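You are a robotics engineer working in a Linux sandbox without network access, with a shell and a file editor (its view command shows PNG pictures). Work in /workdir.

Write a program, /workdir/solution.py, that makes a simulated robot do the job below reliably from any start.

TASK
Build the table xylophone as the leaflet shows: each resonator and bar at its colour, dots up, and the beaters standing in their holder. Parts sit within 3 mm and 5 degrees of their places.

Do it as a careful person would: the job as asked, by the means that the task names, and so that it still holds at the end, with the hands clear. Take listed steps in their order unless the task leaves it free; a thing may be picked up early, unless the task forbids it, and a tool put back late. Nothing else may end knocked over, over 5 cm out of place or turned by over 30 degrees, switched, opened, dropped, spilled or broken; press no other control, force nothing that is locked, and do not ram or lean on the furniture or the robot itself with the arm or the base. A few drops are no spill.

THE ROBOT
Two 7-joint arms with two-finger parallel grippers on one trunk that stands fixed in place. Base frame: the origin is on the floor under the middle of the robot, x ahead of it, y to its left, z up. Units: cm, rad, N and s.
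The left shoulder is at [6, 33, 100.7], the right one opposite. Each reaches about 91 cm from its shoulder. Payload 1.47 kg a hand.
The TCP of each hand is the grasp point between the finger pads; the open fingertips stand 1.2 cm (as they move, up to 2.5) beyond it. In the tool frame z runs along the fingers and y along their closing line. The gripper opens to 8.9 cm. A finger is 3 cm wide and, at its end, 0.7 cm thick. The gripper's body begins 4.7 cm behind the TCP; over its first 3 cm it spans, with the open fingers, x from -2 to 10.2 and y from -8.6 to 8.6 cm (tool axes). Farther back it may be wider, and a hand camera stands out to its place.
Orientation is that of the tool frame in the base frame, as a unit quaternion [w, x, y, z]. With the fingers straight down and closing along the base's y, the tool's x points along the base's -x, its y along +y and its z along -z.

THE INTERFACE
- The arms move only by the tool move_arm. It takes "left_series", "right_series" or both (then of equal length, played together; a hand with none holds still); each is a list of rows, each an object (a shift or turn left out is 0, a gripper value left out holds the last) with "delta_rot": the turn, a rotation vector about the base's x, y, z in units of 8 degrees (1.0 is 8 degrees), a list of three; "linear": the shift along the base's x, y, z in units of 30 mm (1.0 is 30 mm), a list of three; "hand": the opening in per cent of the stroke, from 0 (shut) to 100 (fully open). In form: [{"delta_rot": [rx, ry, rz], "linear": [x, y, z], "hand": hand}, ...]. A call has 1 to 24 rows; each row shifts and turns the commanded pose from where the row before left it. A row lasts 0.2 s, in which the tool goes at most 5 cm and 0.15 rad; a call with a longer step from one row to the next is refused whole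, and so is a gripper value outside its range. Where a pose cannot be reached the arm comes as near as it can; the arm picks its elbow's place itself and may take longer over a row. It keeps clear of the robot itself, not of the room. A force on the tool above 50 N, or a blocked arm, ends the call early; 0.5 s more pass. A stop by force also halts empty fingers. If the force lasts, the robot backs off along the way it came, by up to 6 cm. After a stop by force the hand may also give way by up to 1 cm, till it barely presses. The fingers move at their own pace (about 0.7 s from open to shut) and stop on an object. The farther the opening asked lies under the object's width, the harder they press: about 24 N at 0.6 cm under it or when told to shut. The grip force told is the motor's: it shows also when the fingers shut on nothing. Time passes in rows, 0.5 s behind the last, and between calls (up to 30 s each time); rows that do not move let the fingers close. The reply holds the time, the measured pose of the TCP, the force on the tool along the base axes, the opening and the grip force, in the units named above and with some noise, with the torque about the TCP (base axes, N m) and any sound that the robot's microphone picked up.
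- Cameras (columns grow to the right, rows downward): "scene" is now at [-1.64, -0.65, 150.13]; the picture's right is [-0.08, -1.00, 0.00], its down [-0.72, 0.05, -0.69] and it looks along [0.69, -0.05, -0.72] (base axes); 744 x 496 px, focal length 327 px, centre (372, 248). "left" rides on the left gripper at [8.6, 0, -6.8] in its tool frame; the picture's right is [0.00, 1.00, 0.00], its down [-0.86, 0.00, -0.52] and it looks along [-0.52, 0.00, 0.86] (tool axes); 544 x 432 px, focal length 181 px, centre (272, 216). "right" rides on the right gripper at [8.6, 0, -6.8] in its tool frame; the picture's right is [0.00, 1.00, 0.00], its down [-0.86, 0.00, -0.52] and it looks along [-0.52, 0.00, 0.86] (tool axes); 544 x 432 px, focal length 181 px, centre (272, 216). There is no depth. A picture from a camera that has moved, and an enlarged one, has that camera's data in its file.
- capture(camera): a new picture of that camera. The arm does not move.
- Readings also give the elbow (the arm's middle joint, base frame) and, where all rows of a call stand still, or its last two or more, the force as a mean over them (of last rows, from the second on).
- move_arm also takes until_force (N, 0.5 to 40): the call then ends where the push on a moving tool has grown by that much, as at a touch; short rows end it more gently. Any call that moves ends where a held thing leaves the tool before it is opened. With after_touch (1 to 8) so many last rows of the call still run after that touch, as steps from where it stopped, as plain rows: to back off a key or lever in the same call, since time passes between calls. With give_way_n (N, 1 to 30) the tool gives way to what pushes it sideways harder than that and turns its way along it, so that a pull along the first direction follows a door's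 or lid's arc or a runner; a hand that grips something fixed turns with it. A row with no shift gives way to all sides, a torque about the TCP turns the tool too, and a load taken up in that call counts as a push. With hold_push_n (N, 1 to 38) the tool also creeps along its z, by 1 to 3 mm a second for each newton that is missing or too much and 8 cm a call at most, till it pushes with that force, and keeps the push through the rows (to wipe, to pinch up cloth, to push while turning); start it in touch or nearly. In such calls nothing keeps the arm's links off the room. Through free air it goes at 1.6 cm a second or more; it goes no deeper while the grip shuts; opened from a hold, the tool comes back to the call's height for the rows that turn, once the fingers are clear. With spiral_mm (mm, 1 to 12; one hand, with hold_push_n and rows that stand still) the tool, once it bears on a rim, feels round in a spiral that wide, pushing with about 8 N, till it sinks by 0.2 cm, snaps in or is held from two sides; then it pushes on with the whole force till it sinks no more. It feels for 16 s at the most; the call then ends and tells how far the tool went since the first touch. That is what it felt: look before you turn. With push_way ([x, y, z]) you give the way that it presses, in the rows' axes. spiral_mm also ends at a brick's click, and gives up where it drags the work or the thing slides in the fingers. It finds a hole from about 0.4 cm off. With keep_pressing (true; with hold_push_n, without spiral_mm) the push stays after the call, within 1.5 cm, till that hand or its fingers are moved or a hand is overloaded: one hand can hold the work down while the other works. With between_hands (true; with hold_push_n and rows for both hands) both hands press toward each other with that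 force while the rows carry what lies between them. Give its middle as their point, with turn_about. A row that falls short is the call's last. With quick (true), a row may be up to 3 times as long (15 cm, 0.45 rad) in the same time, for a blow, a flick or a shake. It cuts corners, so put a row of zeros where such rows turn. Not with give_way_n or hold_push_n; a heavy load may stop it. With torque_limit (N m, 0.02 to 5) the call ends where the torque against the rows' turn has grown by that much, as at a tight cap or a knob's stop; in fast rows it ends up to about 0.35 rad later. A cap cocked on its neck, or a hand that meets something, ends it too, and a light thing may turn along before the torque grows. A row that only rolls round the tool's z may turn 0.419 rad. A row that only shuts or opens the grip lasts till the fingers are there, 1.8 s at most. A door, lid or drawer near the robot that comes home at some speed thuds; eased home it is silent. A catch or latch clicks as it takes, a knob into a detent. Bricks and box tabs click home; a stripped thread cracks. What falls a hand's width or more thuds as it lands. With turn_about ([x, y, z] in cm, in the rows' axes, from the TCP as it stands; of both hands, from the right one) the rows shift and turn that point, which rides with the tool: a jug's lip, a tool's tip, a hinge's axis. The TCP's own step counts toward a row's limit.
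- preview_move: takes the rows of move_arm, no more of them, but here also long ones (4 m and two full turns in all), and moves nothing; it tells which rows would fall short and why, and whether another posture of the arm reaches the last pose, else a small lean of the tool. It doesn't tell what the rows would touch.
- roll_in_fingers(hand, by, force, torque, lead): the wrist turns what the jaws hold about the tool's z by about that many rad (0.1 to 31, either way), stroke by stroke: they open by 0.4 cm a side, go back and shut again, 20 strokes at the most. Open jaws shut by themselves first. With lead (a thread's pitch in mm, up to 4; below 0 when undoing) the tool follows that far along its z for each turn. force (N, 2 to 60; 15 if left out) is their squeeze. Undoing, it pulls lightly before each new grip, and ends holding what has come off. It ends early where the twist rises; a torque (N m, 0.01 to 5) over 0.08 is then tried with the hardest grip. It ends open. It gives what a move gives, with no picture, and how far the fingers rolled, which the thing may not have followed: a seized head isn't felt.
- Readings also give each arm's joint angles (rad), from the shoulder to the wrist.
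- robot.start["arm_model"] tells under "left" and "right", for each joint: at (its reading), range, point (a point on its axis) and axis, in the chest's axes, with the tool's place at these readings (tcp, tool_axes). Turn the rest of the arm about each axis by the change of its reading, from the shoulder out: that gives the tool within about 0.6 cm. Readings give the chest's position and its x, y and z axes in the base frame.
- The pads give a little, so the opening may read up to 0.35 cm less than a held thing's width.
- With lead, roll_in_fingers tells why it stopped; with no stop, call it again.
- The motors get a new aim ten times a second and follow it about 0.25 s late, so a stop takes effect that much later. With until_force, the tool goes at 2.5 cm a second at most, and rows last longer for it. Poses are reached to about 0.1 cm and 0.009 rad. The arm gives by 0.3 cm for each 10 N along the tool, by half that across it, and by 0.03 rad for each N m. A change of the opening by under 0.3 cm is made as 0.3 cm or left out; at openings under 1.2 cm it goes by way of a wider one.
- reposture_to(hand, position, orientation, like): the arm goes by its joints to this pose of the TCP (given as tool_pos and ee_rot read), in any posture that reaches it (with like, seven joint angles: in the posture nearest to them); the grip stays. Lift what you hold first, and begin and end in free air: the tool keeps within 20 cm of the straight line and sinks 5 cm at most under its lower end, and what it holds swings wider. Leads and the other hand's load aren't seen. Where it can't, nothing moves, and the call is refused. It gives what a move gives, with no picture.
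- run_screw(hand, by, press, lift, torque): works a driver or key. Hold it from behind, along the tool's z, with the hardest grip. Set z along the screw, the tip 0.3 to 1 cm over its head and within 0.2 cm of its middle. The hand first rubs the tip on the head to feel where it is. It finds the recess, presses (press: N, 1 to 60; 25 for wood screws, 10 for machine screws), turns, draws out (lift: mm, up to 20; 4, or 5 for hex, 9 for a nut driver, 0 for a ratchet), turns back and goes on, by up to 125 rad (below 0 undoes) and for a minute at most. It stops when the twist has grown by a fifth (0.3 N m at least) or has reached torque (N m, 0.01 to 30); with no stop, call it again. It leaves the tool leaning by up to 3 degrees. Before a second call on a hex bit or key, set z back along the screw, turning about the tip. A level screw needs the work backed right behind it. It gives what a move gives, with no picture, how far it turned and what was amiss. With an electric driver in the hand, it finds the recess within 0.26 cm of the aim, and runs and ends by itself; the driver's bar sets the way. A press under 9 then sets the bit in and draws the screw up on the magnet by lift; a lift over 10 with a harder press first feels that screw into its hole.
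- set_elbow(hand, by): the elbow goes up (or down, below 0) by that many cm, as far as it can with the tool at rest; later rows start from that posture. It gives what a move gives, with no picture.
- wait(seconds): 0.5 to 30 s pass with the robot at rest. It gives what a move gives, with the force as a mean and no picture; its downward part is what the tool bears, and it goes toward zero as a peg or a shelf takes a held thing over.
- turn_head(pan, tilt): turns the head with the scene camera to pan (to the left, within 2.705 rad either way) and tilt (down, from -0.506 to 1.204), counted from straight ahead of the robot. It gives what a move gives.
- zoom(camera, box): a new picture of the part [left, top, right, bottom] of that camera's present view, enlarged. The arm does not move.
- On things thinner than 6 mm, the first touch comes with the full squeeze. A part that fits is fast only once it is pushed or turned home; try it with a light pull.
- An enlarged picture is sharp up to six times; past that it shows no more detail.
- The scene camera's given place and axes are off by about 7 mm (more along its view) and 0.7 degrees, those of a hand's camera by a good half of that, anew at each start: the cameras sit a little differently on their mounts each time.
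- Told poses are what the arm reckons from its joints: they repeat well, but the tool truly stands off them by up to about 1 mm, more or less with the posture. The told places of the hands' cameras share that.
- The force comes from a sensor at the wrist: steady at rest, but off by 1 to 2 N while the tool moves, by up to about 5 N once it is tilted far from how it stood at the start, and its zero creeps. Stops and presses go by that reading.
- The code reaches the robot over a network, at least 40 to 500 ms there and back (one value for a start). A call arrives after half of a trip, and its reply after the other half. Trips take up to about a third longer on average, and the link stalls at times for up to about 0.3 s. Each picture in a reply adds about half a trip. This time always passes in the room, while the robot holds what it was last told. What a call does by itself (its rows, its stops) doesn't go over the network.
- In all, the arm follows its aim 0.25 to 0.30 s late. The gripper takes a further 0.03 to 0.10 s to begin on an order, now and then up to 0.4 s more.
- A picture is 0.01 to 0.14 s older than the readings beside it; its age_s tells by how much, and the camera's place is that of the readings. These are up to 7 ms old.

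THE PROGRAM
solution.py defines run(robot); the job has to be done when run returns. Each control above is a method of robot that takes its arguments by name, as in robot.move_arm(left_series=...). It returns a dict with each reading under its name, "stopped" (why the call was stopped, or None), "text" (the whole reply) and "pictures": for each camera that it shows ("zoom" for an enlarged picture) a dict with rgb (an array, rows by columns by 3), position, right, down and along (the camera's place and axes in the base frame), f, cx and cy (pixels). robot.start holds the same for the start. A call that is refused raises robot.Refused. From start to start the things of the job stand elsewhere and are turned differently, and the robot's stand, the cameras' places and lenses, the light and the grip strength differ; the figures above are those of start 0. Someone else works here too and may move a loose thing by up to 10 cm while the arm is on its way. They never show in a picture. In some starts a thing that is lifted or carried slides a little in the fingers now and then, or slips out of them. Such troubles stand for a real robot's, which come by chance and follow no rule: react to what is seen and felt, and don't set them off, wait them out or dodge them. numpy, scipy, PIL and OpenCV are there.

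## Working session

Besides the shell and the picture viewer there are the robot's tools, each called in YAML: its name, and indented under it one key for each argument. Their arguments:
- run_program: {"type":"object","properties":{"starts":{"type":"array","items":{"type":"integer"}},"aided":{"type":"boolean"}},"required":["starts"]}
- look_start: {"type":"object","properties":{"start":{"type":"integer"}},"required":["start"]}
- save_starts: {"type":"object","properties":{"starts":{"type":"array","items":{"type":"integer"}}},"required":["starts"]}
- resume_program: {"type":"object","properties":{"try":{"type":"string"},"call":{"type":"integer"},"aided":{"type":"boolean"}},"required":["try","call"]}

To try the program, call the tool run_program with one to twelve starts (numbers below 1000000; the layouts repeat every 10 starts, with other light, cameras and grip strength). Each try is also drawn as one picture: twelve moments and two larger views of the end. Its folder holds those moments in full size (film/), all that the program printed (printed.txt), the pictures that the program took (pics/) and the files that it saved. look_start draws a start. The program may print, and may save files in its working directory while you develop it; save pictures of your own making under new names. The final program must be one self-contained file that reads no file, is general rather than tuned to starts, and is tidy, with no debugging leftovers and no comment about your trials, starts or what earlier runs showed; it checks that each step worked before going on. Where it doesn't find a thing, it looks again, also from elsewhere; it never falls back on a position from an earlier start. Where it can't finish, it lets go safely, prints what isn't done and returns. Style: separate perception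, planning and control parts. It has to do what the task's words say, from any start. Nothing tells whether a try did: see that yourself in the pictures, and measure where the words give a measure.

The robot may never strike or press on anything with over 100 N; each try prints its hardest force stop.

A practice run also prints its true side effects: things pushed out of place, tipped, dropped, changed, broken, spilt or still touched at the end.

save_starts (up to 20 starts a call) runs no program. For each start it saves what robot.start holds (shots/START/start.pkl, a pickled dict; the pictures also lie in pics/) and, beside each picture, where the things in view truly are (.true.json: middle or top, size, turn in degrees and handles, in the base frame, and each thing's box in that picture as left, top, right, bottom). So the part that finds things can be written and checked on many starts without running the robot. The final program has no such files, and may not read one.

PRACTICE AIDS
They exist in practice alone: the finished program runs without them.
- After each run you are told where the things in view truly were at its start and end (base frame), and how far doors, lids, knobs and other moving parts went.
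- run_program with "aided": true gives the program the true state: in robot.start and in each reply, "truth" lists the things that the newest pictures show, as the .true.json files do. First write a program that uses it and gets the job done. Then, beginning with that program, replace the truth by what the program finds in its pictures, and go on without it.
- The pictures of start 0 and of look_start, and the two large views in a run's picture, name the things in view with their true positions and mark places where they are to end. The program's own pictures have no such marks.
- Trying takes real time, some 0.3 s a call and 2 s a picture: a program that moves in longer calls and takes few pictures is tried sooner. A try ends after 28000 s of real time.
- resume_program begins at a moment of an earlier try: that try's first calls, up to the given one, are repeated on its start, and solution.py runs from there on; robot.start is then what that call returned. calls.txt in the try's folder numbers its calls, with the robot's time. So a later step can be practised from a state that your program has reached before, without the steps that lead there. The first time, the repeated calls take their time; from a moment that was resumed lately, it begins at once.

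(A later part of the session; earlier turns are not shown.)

```bash
cd /workdir; sed -n 1,560p solution.py
```

```text
"""Builds the table xylophone: resonators, pin rails, bars, then the beaters.

Units are cm, degrees (rad for joints) and N. A pose is a 4x4 matrix.
Parts of this file: geometry, models of the things, perception, planning, control, the job.
"""
from collections import namedtuple
from contextlib import suppress
from functools import lru_cache
from itertools import permutations, product

import cv2
import numpy as np
from scipy.optimize import least_squares
from scipy.spatial.transform import Rotation

# ======================================================================================
# Geometry
# ======================================================================================

X, Y, Z = np.eye(3)
inv = np.linalg.inv
norm = np.linalg.norm


def shift(x=0.0, y=0.0, z=0.0):
    pose = np.eye(4)
    pose[:3, 3] = x, y, z
    return pose


def turn(axis, degrees=1.0):
    """The turn about an axis through the origin; the axis' length multiplies the angle."""
    pose = np.eye(4)
    pose[:3, :3] = cv2.Rodrigues(np.radians(degrees) * np.asarray(axis, float))[0]
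    return pose


def unit(vectors):
    return vectors / np.maximum(norm(vectors, axis=-1, keepdims=True), 1e-9)


def heading(vector):
    return np.degrees(np.arctan2(vector[1], vector[0]))


def raised(pose, by):
    return shift(z=by) @ pose


def levelled(pose):
    return shift(*pose[:3, 3]) @ turn(Z, heading(pose[:3, 0]))


def moved(pose, points):
    return points @ pose[:3, :3].T + pose[:3, 3]


def nudged(pose, step):
    """The pose shifted by step[:3] and turned on the spot by the rotation vector step[3:]."""
    result = turn(step[3:]) @ pose
    result[:3, 3] = pose[:3, 3] + step[:3]
    return result


def turned_about(pose, point):
    """The pose after half a turn about the upright through a point."""
    return shift(*point) @ turn(Z, 180) @ shift(*-point) @ pose


def step_between(start, end):
    """The step that nudges start into end."""
    rotation = Rotation.from_matrix(end[:3, :3] @ start[:3, :3].T)
    return np.r_[end[:3, 3] - start[:3, 3], rotation.as_rotvec(degrees=True)]


def gap_between(start, end):
    """Distance and angle between two poses."""
    step = step_between(start, end)
    return norm(step[:3]), norm(step[3:])


def poses_along(waypoints, length, angle):
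    """Poses from the first waypoint to the last, at most a length and an angle apart."""
    poses = [waypoints[0]]
    for start, end in zip(waypoints, waypoints[1:]):
        step = step_between(start, end)
        count = int(np.ceil(max(norm(step[:3]) / length, norm(step[3:]) / angle, 1e-3)))
        poses += [nudged(start, step * (i + 1) / count) for i in range(count)]
    return poses


Solid = namedtuple("Solid", "pose half round")


def box(xs, ys, zs):
    limits = np.array([xs, ys, zs], float)
    return Solid(shift(*limits.mean(axis=1)), np.ptp(limits, axis=1) / 2, False)


def cylinder(radius, zs, x=0.0, y=0.0):
    return box((x - radius, x + radius), (y - radius, y + radius), zs)._replace(round=True)


def posed(pose, solids, grow=0.0):
    return [Solid(pose @ solid.pose, solid.half + grow, solid.round) for solid in solids]


def skin(solid, spacing):
    """Points all over the surface of a solid."""
    counts = np.ceil(2 * solid.half / spacing).astype(int) + 1
    grid = np.array(list(product(*[np.linspace(-1, 1, count) for count in counts])))
    grid = grid[np.abs(grid).max(axis=1) == 1]
    if solid.round:
        grid[:, :2] = unit(grid[:, :2]) * np.abs(grid[:, :2]).max(axis=1, keepdims=True)
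    return moved(solid.pose, grid * solid.half)


class Solids:
    """Boxes and cylinders that answer for many points at once."""

    def __init__(self, solids):
        poses = np.array([solid.pose for solid in solids])
        self.centres, self.axes = poses[:, :3, 3], poses[:, :3, :3]
        self.halves = np.array([solid.half for solid in solids])
        self.round = np.array([solid.round for solid in solids])

    def _beyond(self, points, which):
        local = np.abs((points[None] - self.centres[which, None]) @ self.axes[which])
        is_round = self.round[which]
        local[is_round, :, 0] = np.hypot(local[is_round, :, 0], local[is_round, :, 1])
        local[is_round, :, 1] = -1e3
        beyond = local - self.halves[which, None]
        return norm(np.maximum(beyond, 0), axis=2) + np.minimum(beyond.max(axis=2), 0)

    def distance(self, points, limit):
        """Distance of each point from the nearest solid, at most limit; negative inside."""
        middle = (points.min(axis=0) + points.max(axis=0)) / 2
        radius = norm(points - middle, axis=1).max()
        near = np.flatnonzero(self._beyond(middle[None], slice(None))[:, 0] < radius + limit)
        return self._beyond(points, near).min(axis=0, initial=limit)

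    def hide(self, eye, points):
        """Which points a solid hides from the eye."""
        origin = (eye - self.centres[:, None]) @ self.axes
        ray = (points - eye) @ self.axes + 1e-9
        half = self.halves[:, None]
        middle, width = -origin / ray, np.abs(half / ray)
        square = (ray[..., :2] ** 2).sum(axis=2)
        nearest = -(origin[..., :2] * ray[..., :2]).sum(axis=2) / square
        chord = nearest ** 2 - ((origin[..., :2] ** 2).sum(axis=2) - half[..., 0] ** 2) / square
        middle[self.round, :, :2] = nearest[self.round, :, None]
        width[self.round, :, :2] = (np.sign(chord) * np.sqrt(np.abs(chord)))[self.round, :, None]
        enter, leave = (middle - width).max(axis=2), (middle + width).min(axis=2)
        return ((enter < leave) & (enter < 1) & (leave > 0)).any(axis=0)


# ======================================================================================
# Models of the things
# ======================================================================================

COLOURS = ("red", "orange", "yellow", "green", "teal", "blue", "purple", "pink")

# Hue and its tolerance, then the ranges of saturation and of brightness (the table's is 1).
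PAINTS = {
    "red": (3, 9, 0.62, 1.0, 0.2, 9.0),
    "orange": (25, 6, 0.7, 1.0, 0.3, 9.0),
    "yellow": (50, 6.5, 0.52, 1.0, 0.3, 9.0),
    "green": (122, 22, 0.35, 1.0, 0.2, 9.0),
    "teal": (180, 16, 0.4, 1.0, 0.2, 9.0),
    "blue": (219, 14, 0.42, 1.0, 0.2, 9.0),
    "purple": (267, 18, 0.35, 1.0, 0.14, 9.0),
    "pink": (343, 20, 0.2, 0.54, 0.28, 9.0),
    "wood": (38, 7, 0.28, 0.62, 0.55, 9.0),
    "stick": (41, 10, 0.28, 0.66, 0.5, 9.0),
    "rosewood": (22, 8, 0.3, 0.65, 0.2, 1.1),
    "felt": (0, 9, 0.45, 0.8, 0.25, 1.3),
    "grey": (0, 180, 0.0, 0.18, 0.35, 9.0),
    "dark": (0, 180, 0.0, 1.0, 0.0, 0.35),
}
PAINT_NAMES = list(PAINTS)

# A point of an outline; inward leads from it to the middle of the painted patch.
EDGE = np.dtype([("point", float, 3), ("along", float, 3), ("inward", float, 3), ("paint", int)])
# Points that show a paint (or, unless present, anything else) where their normals face the eye.
# doubt is high for shiny metal, which may mirror any colour, and for dark wood in the shade.
Patch = namedtuple("Patch", "points normals paint present doubt", defaults=[0.03])


def edges(points, along, inward, paint):
    result = np.empty(len(points), EDGE)
    result["point"], result["along"], result["inward"] = points, along, inward
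    result["paint"] = PAINT_NAMES.index(paint)
    return result


def moved_edges(pose, outline):
    result = outline.copy()
    result["point"] = moved(pose, outline["point"])
    for field in ("along", "inward"):
        result[field] = outline[field] @ pose[:3, :3].T
    return result


def spokes(count):
    angles = (np.arange(count) + 0.5) * 2 * np.pi / count
    return np.c_[np.cos(angles), np.sin(angles), np.zeros(count)]


def lattice(xs, ys, zs):
    return np.array(list(product(*map(np.atleast_1d, (xs, ys, zs)))), float)


def line_edges(start, end, inward, paint, spacing=0.5):
    count = max(int(norm(end - start) / spacing), 3)
    shares = np.linspace(0, 1, count + 2)[1:-1, None]
    return edges(start + shares * (end - start), unit(end - start), inward, paint)


def ring_edges(eye, centre, radius, paint, count=16, outside=False):
    """A circle on a face that looks up, with the paint inside or outside it; none at a grazing view."""
    out = spokes(count if unit(eye - centre)[2] > 0.3 else 0)
    return edges(centre + radius * out, np.cross(Z, out), (radius if outside else -radius) * out, paint)


def silhouette(eye, solid, paint, spacing=0.5):
    """The outline of a solid as the eye sees it."""
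    eye, half, found = moved(inv(solid.pose), eye), solid.half, []
    if solid.round:
        radius, out = half[0], spokes(int(12 * half[0] / spacing))
        for side in (-1, 1):
            rim = out[(out @ eye > radius) != (side * eye[2] > half[2])]
            points = radius * rim + side * half[2] * Z
            found.append(edges(points, np.cross(Z, rim), -points, paint))
            if norm(eye[:2]) > 1.05 * radius:
                angle = np.arctan2(eye[1], eye[0]) + side * np.arccos(radius / norm(eye[:2]))
                flank = radius * np.array([np.cos(angle), np.sin(angle), 0])
                found.append(line_edges(flank - half * Z, flank + half * Z, -flank, paint, spacing))
    else:
        for axis, first, second in product(range(3), (-1, 1), (-1, 1)):
            signs = np.roll([0, first, second], axis)
            if (signs * eye > half).sum() == 1:
                reach = half * (signs == 0)
                found.append(line_edges(signs * half - reach, signs * half + reach, -signs * half, paint, spacing))
    return moved_edges(solid.pose, np.concatenate(found or [np.empty(0, EDGE)]))


def ball_edges(eye, radius, paint):
    towards, sine = unit(eye), radius / norm(eye)
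    across = unit(np.cross(towards, np.eye(3)[np.abs(towards).argmin()]))
    out = spokes(32) @ np.array([across, np.cross(towards, across), towards])
    points = radius * (sine * towards + np.sqrt(1 - sine ** 2) * out)
    return edges(points, np.cross(towards, out), -points, paint)


def yawed(rest, yaws):
    return [turn(Z, yaw) @ rest for yaw in yaws]


class Thing:
    """A rigid thing whose pose is kept relative to its holder: None, the frame or an arm.

    Each kind gives its solids, its outline, the patches that tell it from other things, key
    points with their paints (the last for when it isn't upright), and its rests: how it can
    lie on a table at height zero, the usual way first. A part also gives:
    lays           the rests, turned in various ways, in which it may be put down on its way
    halfway        those in which it is put down first when it is overturned
    twists         the turns about its z that leave it as it was
    mating_points  where it first meets its seat
    entry          how far above its seat it begins to engage
    hold           how far it must have engaged to be let go
    drop           from how high above its seat it may be let go
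    plays          the ways in which it can lean in its seat
    held_doubt     how far off it may be in the fingers, and seated_doubt in its seat
    seated_gap     how far from its seat it may be seen and still count as seated
    least_cover    which share of its outline must show against the table, and least_support in its seat
    """

    seated_doubt, seated_gap, hold = (0.3, 0.3, 0.05, 0.2, 0.2, 2.0), 0.45, 0.8
    least_cover, least_support, plays = 0.2, 0.42, [np.eye(4)]

    def __init__(self, name, kind=None):
        self.name, self.kind, self.holder, self.local = name, kind or name, None, None

    @property
    def pose(self):
        return self.local if self.holder is None else self.holder.pose @ self.local

    @property
    def middle(self):
        return self.solids[0].pose[:3, 3]

    def put(self, pose, holder=None):
        """Notes where it is; a pose of None means that it is lost."""
        self.holder = holder
        self.local = pose if holder is None else inv(holder.pose) @ pose

    def forget(self):
        self.holder = self.local = None

    def leaning(self, table_height):
        """Whether it lies in none of its rests, but on or against something."""
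        return not any(abs(self.pose[2, 3] - table_height - rest[2, 3]) < 0.35
                       and abs(np.arccos(np.clip(self.pose[2, 2], -1, 1)) - np.arccos(rest[2, 2])) < 0.05
                       for rest in self.rests)

    def upset(self):
        """Whether it doesn't lie the usual way."""
        return abs(self.pose[2, 2] - self.rests[0][2, 2]) > 0.1

    def overturned(self):
        """Whether the hand can't turn far enough to right it in one go."""
        return self.pose[2, 2] < -0.5

    def catches(self):
        """The ways in which it can hang above its seat, with one mating point engaged and another not."""
        return [shift(0, 0, lift) @ shift(*low) @ turn(np.cross(high - low, Z) / norm(high - low) ** 2,
                                                       np.degrees(self.entry - lift)) @ shift(*-low)
                for low, high in permutations(self.mating_points(), 2) for lift in (0, self.entry / 3)]

    def named_pose(self, pose):
        """Of the poses that can't be told apart in a picture, the one to take it for."""
        return pose

    def like(self, pose, model):
        """Of all the poses that look the same as pose, the one nearest to the model."""
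        relative = inv(pose) @ model
        angle = np.degrees(np.arctan2(relative[1, 0] - relative[0, 1], relative[0, 0] + relative[1, 1]))
        period = 360 / len(self.twists)
        return pose @ turn(Z, angle if period < 90 else period * round(angle / period))


class Frame(Thing):
    """Origin: top of the deck, amid the row of holes; x points away, y towards the red end."""

    HEIGHT, SPACING, DOT_X = 9.44, 4.2, 2.5
    POSTS = ((5.66, 17.39), (3.84, -17.39))
    HOLDER_HOLE, HOLDER_DEPTH = np.array([3.6, -21.1, -3.0]), 5.0

    def __init__(self):
        super().__init__("frame")
        self.deck = box((-7.38, 7.38), (-19.0, 19.0), (-0.62, 0))
        self.solids = [self.deck, box((-7.3, 7.3), (-18.6, 18.6), (-8.3, -0.62)),
                       box((-7.8, 7.8), (-23.0, 19.4), (-self.HEIGHT, -8.3)),
                       box((-6.0, 6.0), (-22.6, -19.6), (-8.3, self.HOLDER_HOLE[2]))]
        self.solids += [cylinder(0.3, (0, 1.28), side * x, y) for x, y in self.POSTS for side in (-1, 1)]
        self.patches = [Patch(lattice((-self.DOT_X, self.DOT_X), self.slot(k), 0), Z, colour, True)
                        for k, colour in enumerate(COLOURS)]
        self.patches.append(Patch(lattice((-6.8, 6.8), np.linspace(-18, 18, 7), 0), Z, "wood", True))
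        self.keys = [(np.array([self.DOT_X, self.slot(4), 0]), COLOURS[4])]
        self.rests, self.twists = [shift(z=self.HEIGHT)], (0,)
        self.leaflet_space = posed(shift(12.5) @ turn(Y, 12), [box((0, 25), (-30, 30), (0, 32))])

    @classmethod
    def slot(cls, index):
        return (3.5 - index) * cls.SPACING

    def outline(self, eye):
        found = [silhouette(eye, self.deck, "wood", 1.0)]
        for side in (-1, 1):
            found.append(ring_edges(eye, self.HOLDER_HOLE * (side, 1, 1), 0.5, "dark", 40))
            found += [ring_edges(eye, np.array([side * self.DOT_X, self.slot(k), 0]), 0.5, colour)
                      for k, colour in enumerate(COLOURS)]
        return np.concatenate(found)


class Resonator(Thing):
    """Origin: middle of the collar's top; z points up."""

    LENGTHS = (8.2, 7.3, 6.5, 6.1, 5.4, 4.8, 4.3, 4.0)
    RADIUS, TUBE, MOUTH, COLLAR = 1.74, 1.4, 1.26, 1.4
    held_doubt = (0.3, 0.1, 0.06, 0.3, 0.5, 0.3)

    def __init__(self, index):
        super().__init__(f"{COLOURS[index]} resonator")
        self.index, self.colour, self.length = index, COLOURS[index], self.LENGTHS[index]
        self.solids = [cylinder(self.RADIUS, (-self.COLLAR, -0.06)), cylinder(self.TUBE, (-self.length, -self.COLLAR))]
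        out = spokes(16)
        self.patches = [Patch(1.5 * out, Z, self.colour, True), Patch(0.8 * out, Z, self.colour, False),
                        Patch(self.RADIUS * out - 0.3 * Z, out, self.colour, True),
                        Patch(self.RADIUS * out - 1.1 * Z, out, self.colour, True),
                        Patch(2.4 * out + 0.8 * Z, None, self.colour, False),
                        Patch(self.TUBE * out - (self.length - 0.5) * Z, out, "grey", True, 0.3),
                        Patch(0.8 * out - self.length * Z, -Z, "grey", True)]
        self.keys = [(np.array([1.6, 0, -0.3]), self.colour)]
        slope = np.degrees(np.arctan2(self.RADIUS - self.TUBE, self.length - self.COLLAR))
        self.rests = [shift(z=self.length), shift(z=self.RADIUS + 0.08) @ turn(Y, slope - 90), turn(X, 180)]
        self.lays = self.rests[:1] + yawed(self.rests[1], range(-80, 81, 40))
        self.halfway = yawed(self.rests[1], range(0, 360, 30))
        self.twists, self.entry = range(0, 360, 10), self.length - self.COLLAR
        self.drop = min(self.entry - 0.8, 2.6)

    def mating_points(self):
        return np.array([-self.length * Z])

    def outline(self, eye):
        """The collar's underside isn't painted, so the collar is outlined as if seen from no lower."""
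        level = np.maximum(eye, (-np.inf, -np.inf, 0.01 - self.COLLAR))
        return np.concatenate([silhouette(level, self.solids[0], self.colour, 0.3),
                               silhouette(eye, self.solids[1], "grey"),
                               ring_edges(eye, np.zeros(3), self.MOUTH, self.colour, 32, outside=True)])


class Rail(Thing):
    """Origin: middle of the underside; y runs along it. The bars rest at the height BED."""

    HALF_LENGTH, HALF_WIDTH, WOOD, FELT, BED, TOP = 18.4, 0.8, 1.7, 1.85, 2.1, 4.08
    HOLE_Y, PIN_SPACING, PIN = 17.415, 4.206, 0.2
    held_doubt = (0.3, 0.1, 0.2, 0.2, 1.0, 1.0)

    def __init__(self, number):
        super().__init__(f"pin rail {number + 1}", "pin rail")
        self.solids = [box((-self.HALF_WIDTH, self.HALF_WIDTH), (-self.HALF_LENGTH, self.HALF_LENGTH), (0, self.WOOD)),
                       box((-0.74, 0.74), (-16.6, 16.6), (self.WOOD, self.FELT))]
        self.solids += [cylinder(self.PIN, (self.FELT, self.TOP), y=(k - 3.5) * self.PIN_SPACING) for k in range(8)]
        ys = np.arange(-3, 4) * self.PIN_SPACING
        self.patches = [Patch(lattice(0, np.r_[ys, -16, 16], self.FELT), Z, "felt", True),
                        Patch(lattice((-0.55, 0.55), (-17.9, -17.1, 17.1, 17.9), self.WOOD), Z, "wood", True),
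                        Patch(lattice(0, (-19.2, 19.2), self.WOOD), Z, "felt", False)]
        self.patches += [Patch(lattice(side * self.HALF_WIDTH, ys * 1.4, 0.8), side * X, "wood", True)
                         for side in (-1, 1)]
        self.patches.append(Patch(lattice(0, ys * 1.3, 0), -Z, "wood", True))
        self.keys = [(self.FELT * Z, "felt"), (self.WOOD / 2 * Z, "wood")]
        self.rests = [np.eye(4), shift(z=self.HALF_WIDTH) @ turn(Y, -90)]
        self.lays = yawed(self.rests[0], (-15, 0, 15))
        self.halfway = [shift(z=0.3) @ turn(Y, tilt) @ lay for tilt in (-22, 22) for lay in self.lays]
        self.twists, self.entry, self.drop = (0, 180), 1.3, 0.15

    def overturned(self):
        return self.pose[2, 2] < 0.5

    def mating_points(self):
        return lattice(0, (-self.HOLE_Y, self.HOLE_Y), 0)

    def outline(self, eye):
        wood = silhouette(eye, self.solids[0], "wood")
        beside_felt = (wood["point"][:, 2] > self.WOOD - 0.01) & (np.abs(wood["point"][:, 1]) < 16.7)
        found = [wood[~beside_felt], silhouette(eye, self.solids[1], "felt")]
        found += [silhouette(eye, pin, "grey", 0.4) for pin in self.solids[2:]]
        found += [ring_edges(eye, np.array([0, y, self.WOOD]), 0.37, "wood", outside=True)
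                  for y in (-self.HOLE_Y, self.HOLE_Y)]
        return np.concatenate(found)


class Bar(Thing):
    """Origin: middle of the dot; x runs along it, away from the player."""

    HALF_WIDTH, THICKNESS, DOT = 1.6, 1.4, 1.17
    held_doubt, hold, least_cover, least_support = (0.3, 0.1, 0.2, 0.3, 1.5, 0.3), 1.35, 0.58, 0.58

    def __init__(self, index):
        super().__init__(f"{COLOURS[index]} bar")
        self.index, self.colour = index, COLOURS[index]
        half = self.half_length = 10.0 - 0.4 * index
        self.hole_x = 0.552 * half
        self.solids = [box((-half, half), (-self.HALF_WIDTH, self.HALF_WIDTH), (-self.THICKNESS, 0))]
        ends = box((half - 2, half + 1), (-self.HALF_WIDTH - 1, self.HALF_WIDTH + 1), (-self.THICKNESS - 1, -0.2))
        self.keep_out = [ends] + posed(turn(Z, 180), [ends])
        xs = np.array([-half + 0.5, -0.72 * half, -2.2, 2.2, 0.72 * half, half - 0.5])
        self.patches = [Patch(0.92 * spokes(12), Z, self.colour, True),
                        Patch(lattice(xs, (-1.1, 1.1), 0), Z, "rosewood", True),
                        Patch(lattice(xs, (-1.1, 1.1), -self.THICKNESS), -Z, "rosewood", True)]
        self.patches += [Patch(0.5 * spokes(6) + (x, 0, -self.THICKNESS), -Z, "rosewood", True) for x in (-1.2, 0, 1.2)]
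        self.patches += [Patch(lattice(xs, side * self.HALF_WIDTH, -0.7), side * Y, "rosewood", True, 0.4)
                         for side in (-1, 1)]
        self.keys = [(0.92 * Y, self.colour), (np.array([2.5, 0, -self.THICKNESS / 2]), "rosewood")]
        self.rests = [shift(z=self.THICKNESS), turn(X, 180),
                      shift(z=self.HALF_WIDTH) @ turn(X, 90), shift(z=half) @ turn(Y, 90)]
        self.lays, self.halfway = yawed(self.rests[0], range(-45, 46, 15)), yawed(self.rests[3], range(0, 360, 30))
        self.twists, self.entry, self.drop = (0,), Rail.TOP - Rail.BED, 0.45

    def overturned(self):
        return self.pose[2, 2] < 0.5 and abs(self.pose[2, 0]) < 0.7

    def named_pose(self, pose):
        """Its x is taken to point away, so that the letter reads right; on end, to point down."""
        return pose @ turn(Z, 180) if pose[0, 0] - 2 * round(pose[2, 0]) < 0 else pose

    def mating_points(self):
        return lattice((-self.hole_x, self.hole_x), 0, -self.THICKNESS)

    def outline(self, eye):
        found = [silhouette(eye, self.solids[0], "rosewood", 0.3),
                 ring_edges(eye, np.zeros(3), self.DOT, self.colour, 40)]
        for face, side in product((np.eye(4), shift(z=-self.THICKNESS) @ turn(X, 180)), (-1, 1)):
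            found.append(moved_edges(face, ring_edges(moved(face, eye), side * self.hole_x * X, 0.33, "dark")))
        return np.concatenate(found)


class Beater(Thing):
    """Origin: middle of the ball; the stick runs down -z."""

    BALL, STICK, LENGTH = 1.1, 0.4, 19.05
    held_doubt = (0.1, 0.1, 0.12, 0.4, 1.0, 0.1)
    seated_doubt, seated_gap, hold = (0.3, 0.3, 0.3, 0.5, 0.5, 1.0), 1.2, 2.5

    def __init__(self, number):
        super().__init__(f"beater {number + 1}", "beater")
        self.solids = [cylinder(self.STICK, (-self.LENGTH, -self.BALL)), cylinder(0.9, (-0.9, 0.9))]
        self.patches = [Patch(0.5 * np.r_[np.eye(3), -np.eye(3)], None, "blue", True),
                        Patch(lattice(0, 0, np.linspace(-18.3, -2.5, 16)), None, "wood", True),
                        Patch(lattice(0, (-1.1, 1.1), np.linspace(-18.3, -2.5, 8)), None, "wood", False)]
        self.keys = [(np.zeros(3), "blue")]
        slope = np.degrees(np.arcsin((self.BALL - self.STICK) / self.LENGTH))
        self.rests = [shift(z=self.BALL) @ turn(Y, slope - 90)]
        self.lays = self.halfway = yawed(self.rests[0], range(-80, 81, 20))
        self.twists, self.entry, self.drop = np.arange(0, 360, 7.5), Frame.HOLDER_DEPTH, 1.5
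        pivot = shift(z=self.entry / 2 - self.LENGTH)
        self.plays = [np.eye(4)] + [pivot @ turn(axis, 2.2) @ inv(pivot) for axis in spokes(6)]

    def mating_points(self):
        return np.array([-self.LENGTH * Z])

    def outline(self, eye):
        return np.concatenate([silhouette(eye, self.solids[0], "stick", 0.3), ball_edges(eye, self.BALL, "blue")])


def finger_tip(width):
    """How far the fingertips stand beyond the TCP at an opening."""
    return np.sqrt(5.5 ** 2 - (width / 2 - 0.9) ** 2) - 3.0


def link(start, end, depth, thickness):
    """A bar of the finger linkage between two points (y, z) of the tool frame."""
    start, end = np.r_[0, start], np.r_[0, end]
    pose = shift(*(start + end) / 2) @ turn(X, np.degrees(np.arctan2(*(end - start)[:0:-1])))
    return Solid(pose, np.array([depth, norm(end - start) + thickness, thickness]) / 2, False)


@lru_cache(maxsize=None)
def gripper(width):
    """The solids of the fingers and of the rest of the hand at an opening, in the tool frame."""
    tip, half = finger_tip(width), width / 2
    elbow = np.array([half + 4.2 - 0.9 * (width / 8.9) ** 4, tip - 7.5])
    finger = [box((-1.5, 1.5), (half, half + 0.7), (tip - 5.0, tip)),
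              box((-1.0, 1.0), (half + 0.7, half + 1.2), (tip - 4.0, tip - 0.9))]
    linkage = [link((half + 0.9, tip - 4.6), elbow + (-0.1, 0.3), 2.8, 1.7), link(elbow, (4.5, -10.5), 2.0, 1.2),
               link((half + 0.9, tip - 4.8), (1.6, -7.5), 2.8, 1.2)]
    body = [box((-3.0, 3.0), (-5.1, 5.1), (-8.0, -4.7)), box((-3.75, 3.75), (-5.1, 5.1), (-15.0, -8.0)),
            box((-5.6, -3.2), (-2.0, 2.0), (-12.0, -8.4)), cylinder(4.5, (-26.0, -15.0)),
            box((3.7, 10.8), (-1.4, 1.4), (-12.0, -7.0))]
    mirror = turn(Z, 180)
    return finger + posed(mirror, finger), linkage + posed(mirror, linkage) + body


def finger_outline(width):
    """The edges of the finger pads that the hand's own camera sees, in the tool frame."""
    tip, inner, outer = finger_tip(width) - 0.11, width / 2 + 0.03, width / 2 + 0.79
    lines = [((-1.48, inner, tip - 3.0), (-1.48, inner, tip - 0.2), (1, 1, 0)),
             ((-1.3, inner, tip), (1.3, inner, tip), (0, 1, -1)),
             ((1.48, inner + 0.1, tip), (1.48, outer - 0.15, tip), (-1, 0, -1)),
             ((1.48, outer, tip - 0.1), (1.48, outer, tip - 0.8), (-1, -1, 0))]
    return np.concatenate([line_edges(*np.array(line) * (1, side, 1), "dark", 0.15)
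                           for line in lines for side in (-1, 1)])


class World:
    """All that is known about the table: its height and where each thing is."""

    def __init__(self):
        self.table_height, self.frame = None, Frame()
```

```bash
cd /workdir; sed -n 561,1100p solution.py
```

```text
        self.resonators, self.bars = [Resonator(k) for k in range(8)], [Bar(k) for k in range(8)]
        self.rails, self.beaters = [Rail(0), Rail(1)], [Beater(0), Beater(1)]
        self.parts = self.resonators + self.rails + self.bars + self.beaters
        self.seated = {}

    def loose(self):
        return [part for part in self.parts if part.local is not None and part.holder is None]

    def stand_frame(self, pose):
        self.frame.put(levelled(pose))
        self.table_height = pose[2, 3] - Frame.HEIGHT

    def note_seated(self, part, pose):
        self.seated[part] = self.side_for(part)
        part.put(pose, self.frame)

    def lost(self):
        return [part for part in self.parts if part.local is None]

    def solids(self, but=(), grow=0.0):
        things = [thing for thing in [self.frame] + self.parts if thing.local is not None and thing not in but]
        return [solid for thing in things for solid in posed(thing.pose, thing.solids, grow)]

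    def obstacles(self, but=(), ahead=False):
        """What the hands keep clear of; or, looking ahead, what they will once all bars are on.

        Seated bars count as centred on their pins, since they give way that far.
        """
        table = box((45, 115), (-150, 150), (self.table_height - 4, self.table_height))
        bars = [bar for bar in self.bars if ahead or bar in self.seated]
        solids = self.solids([*but, *bars]) + posed(self.frame.pose, self.frame.leaflet_space) + [table]
        return Solids(solids + [solid for bar in bars for solid in posed(self.seat(bar), bar.solids + bar.keep_out)])

    def side_for(self, part):
        """The seat that a rail or beater takes: 1 for the far one, which comes first, else -1."""
        if part in self.seated:
            return self.seated[part]
        return -1 if any(type(other) is type(part) and side > 0 for other, side in self.seated.items()) else 1

    def seat(self, part):
        """The pose in which a part belongs on the frame."""
        frame, side = self.frame, self.side_for(part)
        if isinstance(part, Resonator):
            local = shift(0, frame.slot(part.index), part.COLLAR)
        elif isinstance(part, Rail):
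            (x_red, y_red), (x_pink, y_pink) = frame.POSTS
            splay = np.degrees(np.arctan2(x_red - x_pink, y_red - y_pink))
            local = shift(side * (x_red + x_pink) / 2) @ turn(Z, -side * splay)
        elif isinstance(part, Bar):
            pin = np.array([0, (3.5 - part.index) * Rail.PIN_SPACING, Rail.BED])
            pins = [moved(rail.local, pin * (1, np.sign(rail.local[1, 1]), 1)) for rail in self.rails]
            near, far = sorted(pins, key=lambda point: point[0])
            local = shift(*(near + far)[:2] / 2, Rail.BED + part.THICKNESS) @ turn(Z, heading(far - near))
        else:
            local = shift(*frame.HOLDER_HOLE * (side, 1, 1) + (part.LENGTH - frame.HOLDER_DEPTH) * Z)
        return frame.pose @ local


# ======================================================================================
# Perception
# ======================================================================================

PAINT_TABLE = np.array(list(PAINTS.values()), np.float32)
GREY, DARK, STICK = map(PAINT_NAMES.index, ("grey", "dark", "stick"))
# Edges of these paints often stand before the same paint, so they aren't missed.
FAINT = [PAINT_NAMES.index(paint) for paint in ("grey", "wood", "stick", "rosewood")]


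def likeness(colours, paint):
    """From 0 to 1: how well balanced colours (rows, columns, 3) match a paint, or one per row."""
    hue, saturation, value = cv2.split(cv2.cvtColor(colours, cv2.COLOR_RGB2HSV))
    middle, spread, dullest, richest, darkest, brightest = PAINT_TABLE[np.atleast_1d(paint)].T[:, :, None]
    off_hue = np.abs((hue - middle + 180) % 360 - 180)
    return (np.clip(2.4 - 1.4 * off_hue / spread, 0, 1)
            * np.clip(1 + np.minimum(saturation - dullest, richest - saturation) / 0.12, 0, 1)
            * np.clip(1 + np.minimum(value - darkest, brightest - value) / 0.2, 0, 1))


def unclipped(rgb):
    """Gives back the red that overexposure cuts off, without which warm colours look paler and greener."""
    red, green, blue = cv2.split(rgb.astype(np.float32))
    orange = (red > 225) & (green < np.minimum(2.2 * red - 345, 205)) & (blue < 100)
    yellow = (red > 232) & (green > 0.92 * red) & (blue < 125)
    pink = (red > 248) & (green < 228) & (blue > green + 15)
    least = green * (1.8 * orange + 1.17 * yellow + 1.45 * pink).astype(np.float32)
    return cv2.merge([np.maximum(red, least), green, blue])


class View:
    """One picture with its camera's pose, corrected by the error of the camera's mount."""

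    def __init__(self, picture, mount, blockers=()):
        axes = np.c_[picture["right"], picture["down"], picture["along"]]
        self.told = shift(*picture["position"])
        self.told[:3, :3] = Rotation.from_matrix(axes).as_matrix()
        self.pose = self.told @ mount
        self.focal, self.centre = picture["f"], np.array([picture["cx"], picture["cy"]]) - 0.5
        self.image = cv2.GaussianBlur(unclipped(picture["rgb"]), (0, 0), 0.7)
        self.size = np.array(self.image.shape[1::-1])
        self.blockers, self.maps = list(blockers), {}
        self.covered = self._mask(self.blockers)

    @property
    def eye(self):
        return self.pose[:3, 3]

    def project(self, points):
        """Pixels and depths of points."""
        local = (points - self.eye) @ self.pose[:3, :3]
        depth = np.maximum(local[..., 2], 1e-3)
        return self.focal * local[..., :2] / depth[..., None] + self.centre, depth

    def on_plane(self, pixels, height):
        rays = np.c_[(pixels - self.centre) / self.focal, np.ones(len(pixels))] @ self.pose[:3, :3].T
        rays = rays[rays[:, 2] < -0.05]
        return self.eye + rays * ((height - self.eye[2]) / rays[:, 2:])

    def _mask(self, solids):
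        mask = np.zeros(self.image.shape[:2], np.uint8)
        for solid in solids:
            pixels, depth = self.project(skin(solid, 3.0))
            if (depth > 0.5).sum() > 2:
                cv2.fillConvexPoly(mask, cv2.convexHull(np.rint(pixels[depth > 0.5]).astype(np.int32)), 1)
        return mask > 0

    def cells(self, points):
        """Index of the pixel of each point, and whether that pixel shows the room."""
        pixels = np.rint(np.clip(self.project(points)[0], -1, 1e4)).astype(int)
        inside = ((pixels >= 0) & (pixels < self.size)).all(axis=-1)
        index = np.where(inside, pixels[..., 1] * self.size[0] + pixels[..., 0], 0)
        return index, inside & ~self.covered.ravel()[index]

    def balance(self, table_height, tint):
        """Makes the bare table white, and gives its colour; of a known tint only the brightness may change."""
        index, shown = self.cells(lattice(np.arange(52, 90), np.arange(-56, 57), table_height))
        colours = self.image.reshape(-1, 3)[index[shown]]
        if tint is None:
            grey = colours[colours.min(axis=1) > np.maximum(0.68 * colours.max(axis=1), 35)]
            colour = np.median(grey if len(grey) else self.image.reshape(-1, 3), axis=0)
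        else:
            ratios = colours / tint
            gains = ratios[(np.ptp(ratios, axis=1) < 0.1 * ratios[:, 1]) & (ratios[:, 1] > 0.45), 1]
            colour = tint * (np.median(gains) if len(gains) > 150 else 1)
        self.image /= colour.astype(np.float32)
        return colour

    def paint_map(self, paint):
        if paint not in self.maps:
            self.maps[paint] = likeness(self.image, PAINT_NAMES.index(paint))
        return self.maps[paint]


def agreement(view, thing, poses):
    """For each pose: from 0 to 1, how well the view shows the thing's patches there."""
    axes, origins = poses[:, :3, :3].transpose(0, 2, 1), poses[:, None, :3, 3]
    logs, weights = 0.0, 0.0
    for patch in thing.patches:
        points = patch.points @ axes + origins
        index, shown = view.cells(points)
        facing = np.ones_like(shown)
        if patch.normals is not None:
            normals = np.broadcast_to(patch.normals, patch.points.shape) @ axes
            facing = (normals * unit(view.eye - points)).sum(axis=2) > 0.25
        match = view.paint_map(patch.paint).ravel()[index]
        match = np.where(shown, match if patch.present else 1 - match, 0.55)
        weight = np.minimum(facing.sum(axis=1) / 2, 1)
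        share = (match * facing).sum(axis=1) / np.maximum(facing.sum(axis=1), 1)
        logs += weight * np.log(np.maximum(share + 0.03, patch.doubt))
        weights += weight
    return np.exp(logs / np.maximum(weights, 1e-6)) * (weights > 0)


def guesses(view, thing, rest, height, region, count=3):
    """The best few distinct poses in which the thing rests at a height with its key on its paint."""
    key, paint = thing.keys[0 if rest[2, 2] > 0.5 else -1]
    pixels = np.argwhere((view.paint_map(paint) > 0.6) & ~view.covered)[:, ::-1]
    level = height + moved(rest, key)[2]
    cells, hits = np.unique(np.rint(view.on_plane(pixels, level)[:, :2] / 0.4), axis=0, return_counts=True)
    spots = np.c_[0.4 * cells, np.full(len(cells), level)][np.argsort(-hits)]
    spots = spots[region(spots)][:600]
    radius = max(norm(moved(rest, patch.points - key)[:, :2], axis=1).max() for patch in thing.patches)
    turns = np.array([turn(Z, yaw) for yaw in np.linspace(0, 360, int(12 * radius), endpoint=False)])
    turned = turns @ shift(*-moved(rest, key)) @ rest
    turned[:, 2, 3] = height + rest[2, 3]
    scored = []
    for first in range(0, len(spots), 100):
        poses = np.repeat(turned[None], len(spots[first:first + 100]), axis=0)
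        poses[:, :, :2, 3] += spots[first:first + 100, None, :2]
        scores = agreement(view, thing, poses.reshape(-1, 4, 4)).reshape(len(poses), -1)
        scored += [(row.max(), options[row.argmax()]) for row, options in zip(scores, poses)]
    found = []
    for score, pose in sorted(scored, key=lambda guess: -guess[0]):
        if score > 0.5 and len(found) < count and all(gap_between(pose, other)[0] > 1.2 for _, other in found):
            found.append((score, pose))
    return found


# sought: how many edges ought to be found anywhere; plain: how many against the bare table.
Marks = namedtuple("Marks", "view points pixels normals sought plain")


def find_marks(view, outline, pose, blockers, reach):
    """Looks up to reach cm to each side of an outline for the edges of its paints.

    A stick before other wood shows only by its shade.
    """
    world = moved_edges(pose, outline)
    pixels, depth = view.project(world["point"])
    along, inward = (100 * (view.project(world["point"] + 0.01 * world[field])[0] - pixels)
                     for field in ("along", "inward"))
    normals = unit(along[:, ::-1] * (1, -1))
    breadth = (normals * inward).sum(axis=1)
    normals *= -np.sign(breadth[:, None])
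    keep = (depth > 2) & (np.abs(breadth) > 1.6) & ((pixels > 4) & (pixels < view.size - 5)).all(axis=1)
    if blockers:
        keep[keep] = ~Solids(blockers).hide(view.eye, world["point"][keep])
    outline, pixels, depth, normals = outline[keep], pixels[keep], depth[keep], normals[keep]
    if not keep.any():
        return Marks(view, outline["point"], pixels, normals, 0, 0)
    span = np.clip(reach * view.focal / depth, 1.5, 45)[:, None]
    offsets = np.arange(-2 * int(span.max()) - 8, 2 * int(span.max()) + 9) / 2
    across = (pixels[:, None] + offsets[:, None] * normals[:, None]).astype(np.float32)
    colours = cv2.remap(view.image, across, None, cv2.INTER_LINEAR, borderMode=cv2.BORDER_REPLICATE)
    match, light = likeness(colours, outline["paint"]), colours.max(axis=2) + 0.03
    drop, shade = match[:, :-8] - match[:, 8:], 1.4 * (0.9 - light[:, :-8] / light[:, 8:])
    paints = outline["paint"][:, None]
    drop = np.select([paints == DARK, paints == STICK], [shade, np.maximum(drop, shade)], drop)
    slope = norm(colours[:, 5:-3] - colours[:, 3:-5], axis=2)
    offsets = offsets[4:-4]
    peak = (slope >= np.roll(slope, 1, axis=1)) & (slope >= np.roll(slope, -1, axis=1)) & (np.abs(offsets) <= span)
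    merit = peak * np.sqrt(slope) * (drop > 0.3) * drop * (1 - 0.4 * (offsets / span) ** 2)
    rows, best = np.arange(len(merit)), merit[:, 1:-1].argmax(axis=1) + 1
    before, top, after = (slope[rows, best + i] for i in (-1, 0, 1))
    offset = offsets[best] + 0.25 * (before - after) / np.minimum(before - 2 * top + after, -1e-6)
    good = merit[rows, best] > 0.05
    return Marks(view, outline["point"][good], (pixels + offset[:, None] * normals)[good], normals[good],
                 (good | ~np.isin(outline["paint"], FAINT)).sum(), (good | (outline["paint"] != GREY)).sum())


def misfit(marks, pose):
    """How far each mark lies off the outline (cm), its noise, and its change with a nudge."""
    view, points = marks.view, moved(pose, marks.points)
    pixels, depth = view.project(points)
    errors = ((marks.pixels - pixels) * marks.normals).sum(axis=1) * depth / view.focal
    slant = ((pixels - view.centre) * marks.normals).sum(axis=1) / view.focal
    gradient = np.c_[marks.normals, -slant] @ view.pose[:3, :3].T
    change = np.c_[gradient, np.radians(np.cross(points - pose[:3, 3], gradient))]
    return errors, np.hypot(0.025, 0.4 * depth / view.focal), change


class Fit(namedtuple("Fit", "pose support cover count marks")):
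    @property
    def weight(self):
        """How much speaks for this fit, against others of the same thing."""
        return self.support * self.count


def fit_outline(views, outline_for, pose, doubt, solids_for, reach, axes=np.eye(3)):
    """Fits a pose to the edges in the views.

    doubt is the spread of the given pose: shifts along and turns about the given axes.
    support tells which share of the outline that should be in sight was found in its place.
    """
    prior = np.kron(np.eye(2), axes.T) / np.asarray(doubt, float)[:, None]
    guess = pose
    for scope in np.geomspace(reach, 0.1, 3 + int(reach > 0.4) + int(reach > 0.9)):
        marks = [find_marks(view, outline_for(moved(inv(pose), view.eye)), pose,
                            solids_for(pose, view), scope) for view in views]
        for _ in range(4):
            errors, noise, change = map(np.concatenate, zip(*[misfit(m, pose) for m in marks]))
            weights = 1 / (2 * noise * np.hypot(1, errors / np.hypot(noise, scope / 4)))
            system = np.r_[change * weights[:, None], prior]
            wanted = np.r_[errors * weights, prior @ step_between(pose, guess)]
            pose = nudged(pose, np.linalg.lstsq(system, wanted, rcond=None)[0])
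    count = int((np.abs(errors) < 2 * noise).sum())
    sought, plain = sum(m.sought for m in marks), sum(m.plain for m in marks)
    return Fit(pose, count / max(sought, 1), count / max(plain, 1), count, marks)


def calibrate(sightings, frame_pose, frame_doubt):
    """One camera's mount error and the frame's pose, from marks on the frame and the fingers.

    Each sighting is marks with the pose of what they lie on, or with None for the frame.
    """
    doubt = np.r_[[0.5] * 6, frame_doubt]

    def errors(values):
        found = [values / doubt]
        for marks, pose in sightings:
            marks.view.pose = marks.view.told @ nudged(np.eye(4), values[:6])
            error, noise, _ = misfit(marks, nudged(frame_pose, values[6:]) if pose is None else pose)
            found.append(np.arctan(error / noise / 3))
        return np.concatenate(found)

    values = least_squares(errors, np.zeros(12), x_scale=doubt).x
    return nudged(np.eye(4), values[:6]), nudged(frame_pose, values[6:])


# Doubts: of a part on the table, leaning or caught; of the frame, once sighted, and for an uncalibrated camera.
RESTING = (1.0, 1.0, 0.06, 0.15, 0.15, 5.0)
LEANING = (1.0, 1.0, 0.7, 8.0, 8.0, 8.0)
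CAUGHT = (0.4, 0.4, 0.4, 4.0, 4.0, 4.0)
STANDING = (0.5, 0.5, 0.15, 0.25, 0.25, 1.5)
SIGHTED = (0.15, 0.15, 0.1, 0.2, 0.2, 0.3)
UNCALIBRATED = (2.0, 2.0, 2.0, 0.6, 0.6, 3.0)


def track(world, thing, views, pose, doubt, reach, axes=np.eye(3), unheeded=()):
    """Fits a thing, with all that sits on it but the unheeded, while the other known things may hide it."""
    members = {thing: np.eye(4), **{part: part.local for part in world.parts if part.holder is thing}}
    others = world.solids(members, -0.04)
    own = [solid for member, local in members.items() for solid in posed(local, member.solids, -0.04)]

    def outline_for(eye):
        return np.concatenate([moved_edges(local, member.outline(moved(inv(local), eye)))
                               for member, local in members.items() if member not in unheeded])

    def solids_for(at, view):
        return others + posed(at, own) + view.blockers

    return fit_outline(views, outline_for, pose, doubt, solids_for, reach, axes)


def frame_marks(world, view, pose):
    return track(world, world.frame, [view], pose, [1.0] * 6, 0.35).marks[0]


def finger_marks(view, tool, width):
    outline = finger_outline(width)
    return fit_outline([view], lambda eye: outline, tool, [0.5] * 6, lambda pose, view: [], 1.0).marks[0]


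def overlaps(world, thing, pose):
    """Whether the thing would be inside one of the loose parts."""
    others = [solid for part in world.loose() if part is not thing for solid in posed(part.pose, part.solids)]
    points = np.concatenate([skin(solid, 1.0) for solid in posed(pose, thing.solids)])
    return bool(others) and Solids(others).distance(points, 1.0).min() < -0.5


def borne(world, part, pose):
    """Whether the part would rest on the table or on something else, rather than float."""
    points = np.concatenate([skin(solid, 1.0) for solid in posed(pose, part.solids)])
    height = points[:, 2].min() - world.table_height
    return height > -0.8 and min(height, Solids(world.solids([part])).distance(points, 1.0).min()) < 0.8


def quality(view, thing, fit):
    return agreement(view, thing, fit.pose[None])[0] * fit.support * (fit.count > 15 and fit.cover > thing.least_cover)


def around(pose, radius):
    return lambda spots: norm(spots[:, :2] - pose[:2, 3], axis=1) < radius


def within_reach(spots):
    return (spots[:, 0] > 45) & (spots[:, 0] < 100) & (np.abs(spots[:, 1]) < 66)


def vacant(world, thing, view, region):
    """Narrows a region to the spots that neither another known thing nor the leaflet fills or hides."""
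    twins = [part for part in world.parts if part.kind == thing.kind and part is not thing and part.local is not None]
    others = world.solids([thing], 0.4) + [solid for part in twins for solid in posed(part.pose, part.solids, 1.0)]
    if thing is not world.frame:
        others += posed(raised(world.frame.pose, -Frame.HEIGHT), world.frame.leaflet_space)
    return lambda spots: region(spots) & ~Solids(others).hide(view.eye, spots) if others else region(spots)


def best_pose(thing, sightings):
    """The pose of the best of some fits, each given with its view; or None if none is good."""
    rated = [(quality(view, thing, fit), fit) for view, fit in sightings]
    rated = [(merit * np.sqrt(fit.count), fit.pose) for merit, fit in rated if merit > 0.42]
    return thing.named_pose(max(rated, key=lambda option: option[0])[1]) if rated else None


def resting_fits(world, thing, views, heights, region, doubt=RESTING):
    """Fits of the thing lying at one of the heights, each with its view; the usual way of lying first."""
    found = []
    for rest in thing.rests:
        for view in views:
            free = vacant(world, thing, view, region)
            options = [guess for height in heights for guess in guesses(view, thing, rest, height, free)]
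            poses = [pose for _, pose in sorted(options, key=lambda guess: -guess[0])[:3]]
            if rest is not thing.rests[0]:
                poses += [turned_about(pose, moved(pose, thing.middle)) for pose in poses]
            fits = [track(world, thing, [view], pose, doubt, 0.7) for pose in poses]
            found += [(view, fit) for fit in fits if not overlaps(world, thing, fit.pose)]
        if any(quality(view, thing, fit) > 0.8 for view, fit in found):
            break
    return found


def search(world, thing, views, heights, doubt=RESTING):
    """The pose in which the views show the thing lying anywhere at one of the heights; or None."""
    return best_pose(thing, resting_fits(world, thing, views, heights, within_reach, doubt))


def confirm(world, part, views):
    """The pose of a loose part if the views show it about where it was, else None."""
    pose = best_pose(part, [(view, track(world, part, [view], part.pose, RESTING, 0.5)) for view in views])
    return pose if pose is None or gap_between(part.pose, pose)[0] > 0.8 else part.pose


def best_in_all(world, part, views, poses):
    """The pose, fitted from one of these, that suits all the views best; or None. Leaning must fit clearly better."""
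    rated = []
    for pose, (doubt, reach, weight) in product(poses, ((RESTING, 0.7, 1.0), (LEANING, 1.2, 0.8))):
        fit = track(world, part, views, pose, doubt, reach)
        merit = fit.support * np.mean([agreement(view, part, fit.pose[None])[0] for view in views])
        if merit > 0.4 and fit.count > 30 and fit.cover > 0.8 * part.least_cover and borne(world, part, fit.pose):
            rated.append((weight * merit * fit.count, fit.pose))
    return part.named_pose(max(rated, key=lambda option: option[0])[1]) if rated else None


def search_closely(world, part, views):
    """The pose of a part from close views of where it was seen; or None."""
    fits = resting_fits(world, part, views, [world.table_height], around(part.pose, 14))
    fits.sort(key=lambda sighting: -sighting[1].weight)
    return best_in_all(world, part, views, [part.pose] + [fit.pose for _, fit in fits[:6]])


def search_leaning(world, part, views, more_views=()):
    """The pose of a part that lies on or against something: guessed in some views, fitted in all; or None."""
    tilts = [turn(axis, angle) for axis in (X, Y) for angle in (0, 15, 35, 60, 90, 120, 150, 175)][1:]
    heights, all_views, best = world.table_height + np.arange(0.5, 18, 1.2), [*views, *more_views], []
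    for tilt in tilts:
        poses = [pose for view, height in product(views, heights)
                 for _, pose in guesses(view, part, tilt, height, vacant(world, part, view, within_reach), 1)
                 if borne(world, part, pose)]
        if poses:
            scores = sum(agreement(view, part, np.array(poses)) for view in all_views)
            best += [poses[index] for index in np.argsort(-scores)[:2]]
    return best_in_all(world, part, all_views, best)


def frame_guesses(world, view, last):
    """Poses to try for a frame that isn't at its last pose: beside it, or where its dots or bars are."""
    frame, height = world.frame, world.table_height
    poses = [shift(*offset) @ last for offset in lattice((0, -2.5, 2.5), (0, -2.5, 2.5), 0)]
    poses += [pose for _, pose in guesses(view, frame, frame.rests[0], height, around(last, 18))]
    for bar in [bar for bar in world.bars if bar in world.seated][-3:]:
        for _, pose in guesses(view, bar, bar.rests[0], height + frame.HEIGHT + Rail.BED, around(bar.pose, 14), 1):
            poses += [pose @ turn(Z, yaw) @ inv(bar.local) for yaw in (0, 180)]
    return poses


def follow_frame(world, view, doubt=STANDING):
    """The frame's pose as this view shows it, also if it has been moved; or None.

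    Bars and beaters help to find it, but have too much play in their seats for the last fit.
    """
    frame = world.frame
    last = levelled(frame.pose)
    last[2, 3] = world.table_height + frame.HEIGHT
    best = track(world, frame, [view], last, doubt, 0.5)
    if best.support < 0.55 or doubt is UNCALIBRATED:
        wide = np.maximum(doubt, (2, 2, 0, 0, 0, 4))
        fits = [track(world, frame, [view], pose, wide, 1.5) for pose in frame_guesses(world, view, last)]
        best = max([best] + fits, key=lambda fit: fit.weight)
    if best.support < 0.4 or best.count < 60:
        return None
    slack = [part for part in world.bars + world.beaters if part in world.seated]
    return track(world, frame, [view], best.pose, SIGHTED, 0.3, unheeded=slack).pose if slack else best.pose


def follow_loose(world, part, view):
    """The pose of a loose part as this view shows it; or None. It counts as moved if it fits clearly better so."""
    fit = track(world, part, [view], part.pose, RESTING, 0.6)
    merit = quality(view, part, fit)
    if merit > 0.55:
        return fit.pose
    elsewhere = resting_fits(world, part, [view], [world.table_height], around(part.pose, 14))
    if merit > 0.28 and all(quality(view, part, other) < merit + 0.22 for _, other in elsewhere):
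        return fit.pose
    return best_pose(part, elsewhere)


def in_plain_view(world, part, view):
    """Whether the view would show most of the part, and from near enough."""
    points = moved(part.pose, part.outline(moved(inv(part.pose), view.eye))["point"])
    shown = view.cells(points)[1] & ~Solids(world.solids([part])).hide(view.eye, points)
    return shown.mean() > 0.6 and norm(points.mean(axis=0) - view.eye) < 32


def follow_held(world, part, views, gripped, reach):
    """The pose of a part in the fingers, in which it may have slid from the gripped pose; or None."""
    axes, doubt = gripped[:3, :3], np.array(part.held_doubt)
    fit = track(world, part, views, gripped, doubt, reach, axes)
    if fit.marks[0].sought < 20:
        return gripped

    def best_from(poses):
        fits = [track(world, part, views, pose, doubt * (2, 1, 2, 1, 3, 1), 0.6, axes) for pose in poses]
        return max(fits, key=lambda other: other.weight)

    if isinstance(part, Bar):
        # The long sides of a bar still fit when it has swung about the pads.
        pads = part.holder.pose @ shift(-1, 0, 1)
        best = best_from([pads @ turn(Y, tilt) @ inv(pads) @ gripped for tilt in (-12, -6, 6, 12)])
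        fit = best if best.weight > 1.25 * fit.weight else fit
    if fit.support < 0.6:
        best = best_from([gripped @ shift(x, 0, z) @ turn(Y, tilt * doubt[4])
                          for x, z, tilt in product((-0.6, 0, 0.6), (0, -0.6), (-4, 0, 4))])
        fit = best if best.support > fit.support + 0.15 else fit
    return fit.pose if fit.support > 0.4 and fit.count > 11 else None


def follow_hole(world, beater, view):
    """The frame's pose, level and at its own height, shifted so that the beater's hole is where the view shows it."""
    frame, hole = world.frame, world.frame.HOLDER_HOLE * (world.side_for(beater), 1, 1)
    spot, = view.on_plane(view.project(moved(frame.pose, hole[None]))[0], world.table_height + frame.HEIGHT + hole[2])
    stick = posed(beater.pose, beater.solids, 0.1)
    fit = fit_outline([view], lambda eye: ring_edges(eye, np.zeros(3), 0.5, "dark", 40), shift(*spot),
                      (0.5, 0.5, 1e-3, 1e-3, 1e-3, 1e-3), lambda pose, view: stick, 0.5)
    found = fit.pose if fit.support > 0.4 and fit.count > 10 else shift(*spot)
    return found @ turn(Z, heading(frame.pose[:3, 0])) @ shift(*-hole)


def by_touch(part, pose, eye, height):
    """A held part's pose, moved along the line of sight so that its end is at a height that it touched."""
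    end, = moved(pose, part.mating_points())
    ray, error = unit(end - eye), height - end[2]
    return shift(*ray * error / ray[2]) @ pose if abs(error) < 0.8 else pose


def shows_key(view, thing, pose):
    point, paint = thing.keys[0]
    (index,), (shown,) = view.cells(moved(pose, point[None]))
    return shown and view.paint_map(paint).ravel()[index] > 0.5


def caught_pose(world, part, view):
    """The part's pose if the view shows it caught with one end above its seat, else None."""
    seat, points = world.seat(part), part.mating_points()
    fits = [track(world, part, [view], seat @ catch, CAUGHT, 0.6) for catch in part.catches()]
    least = 1.4 * track(world, part, [view], seat, part.seated_doubt, 0.4).weight
    fits = [fit for fit in fits if fit.support > 0.7 and fit.weight > least
            and (moved(fit.pose, points) - moved(seat, points))[:, 2].max() > 0.6 * part.entry]
    return max(fits, key=lambda fit: fit.weight).pose if fits else None
```

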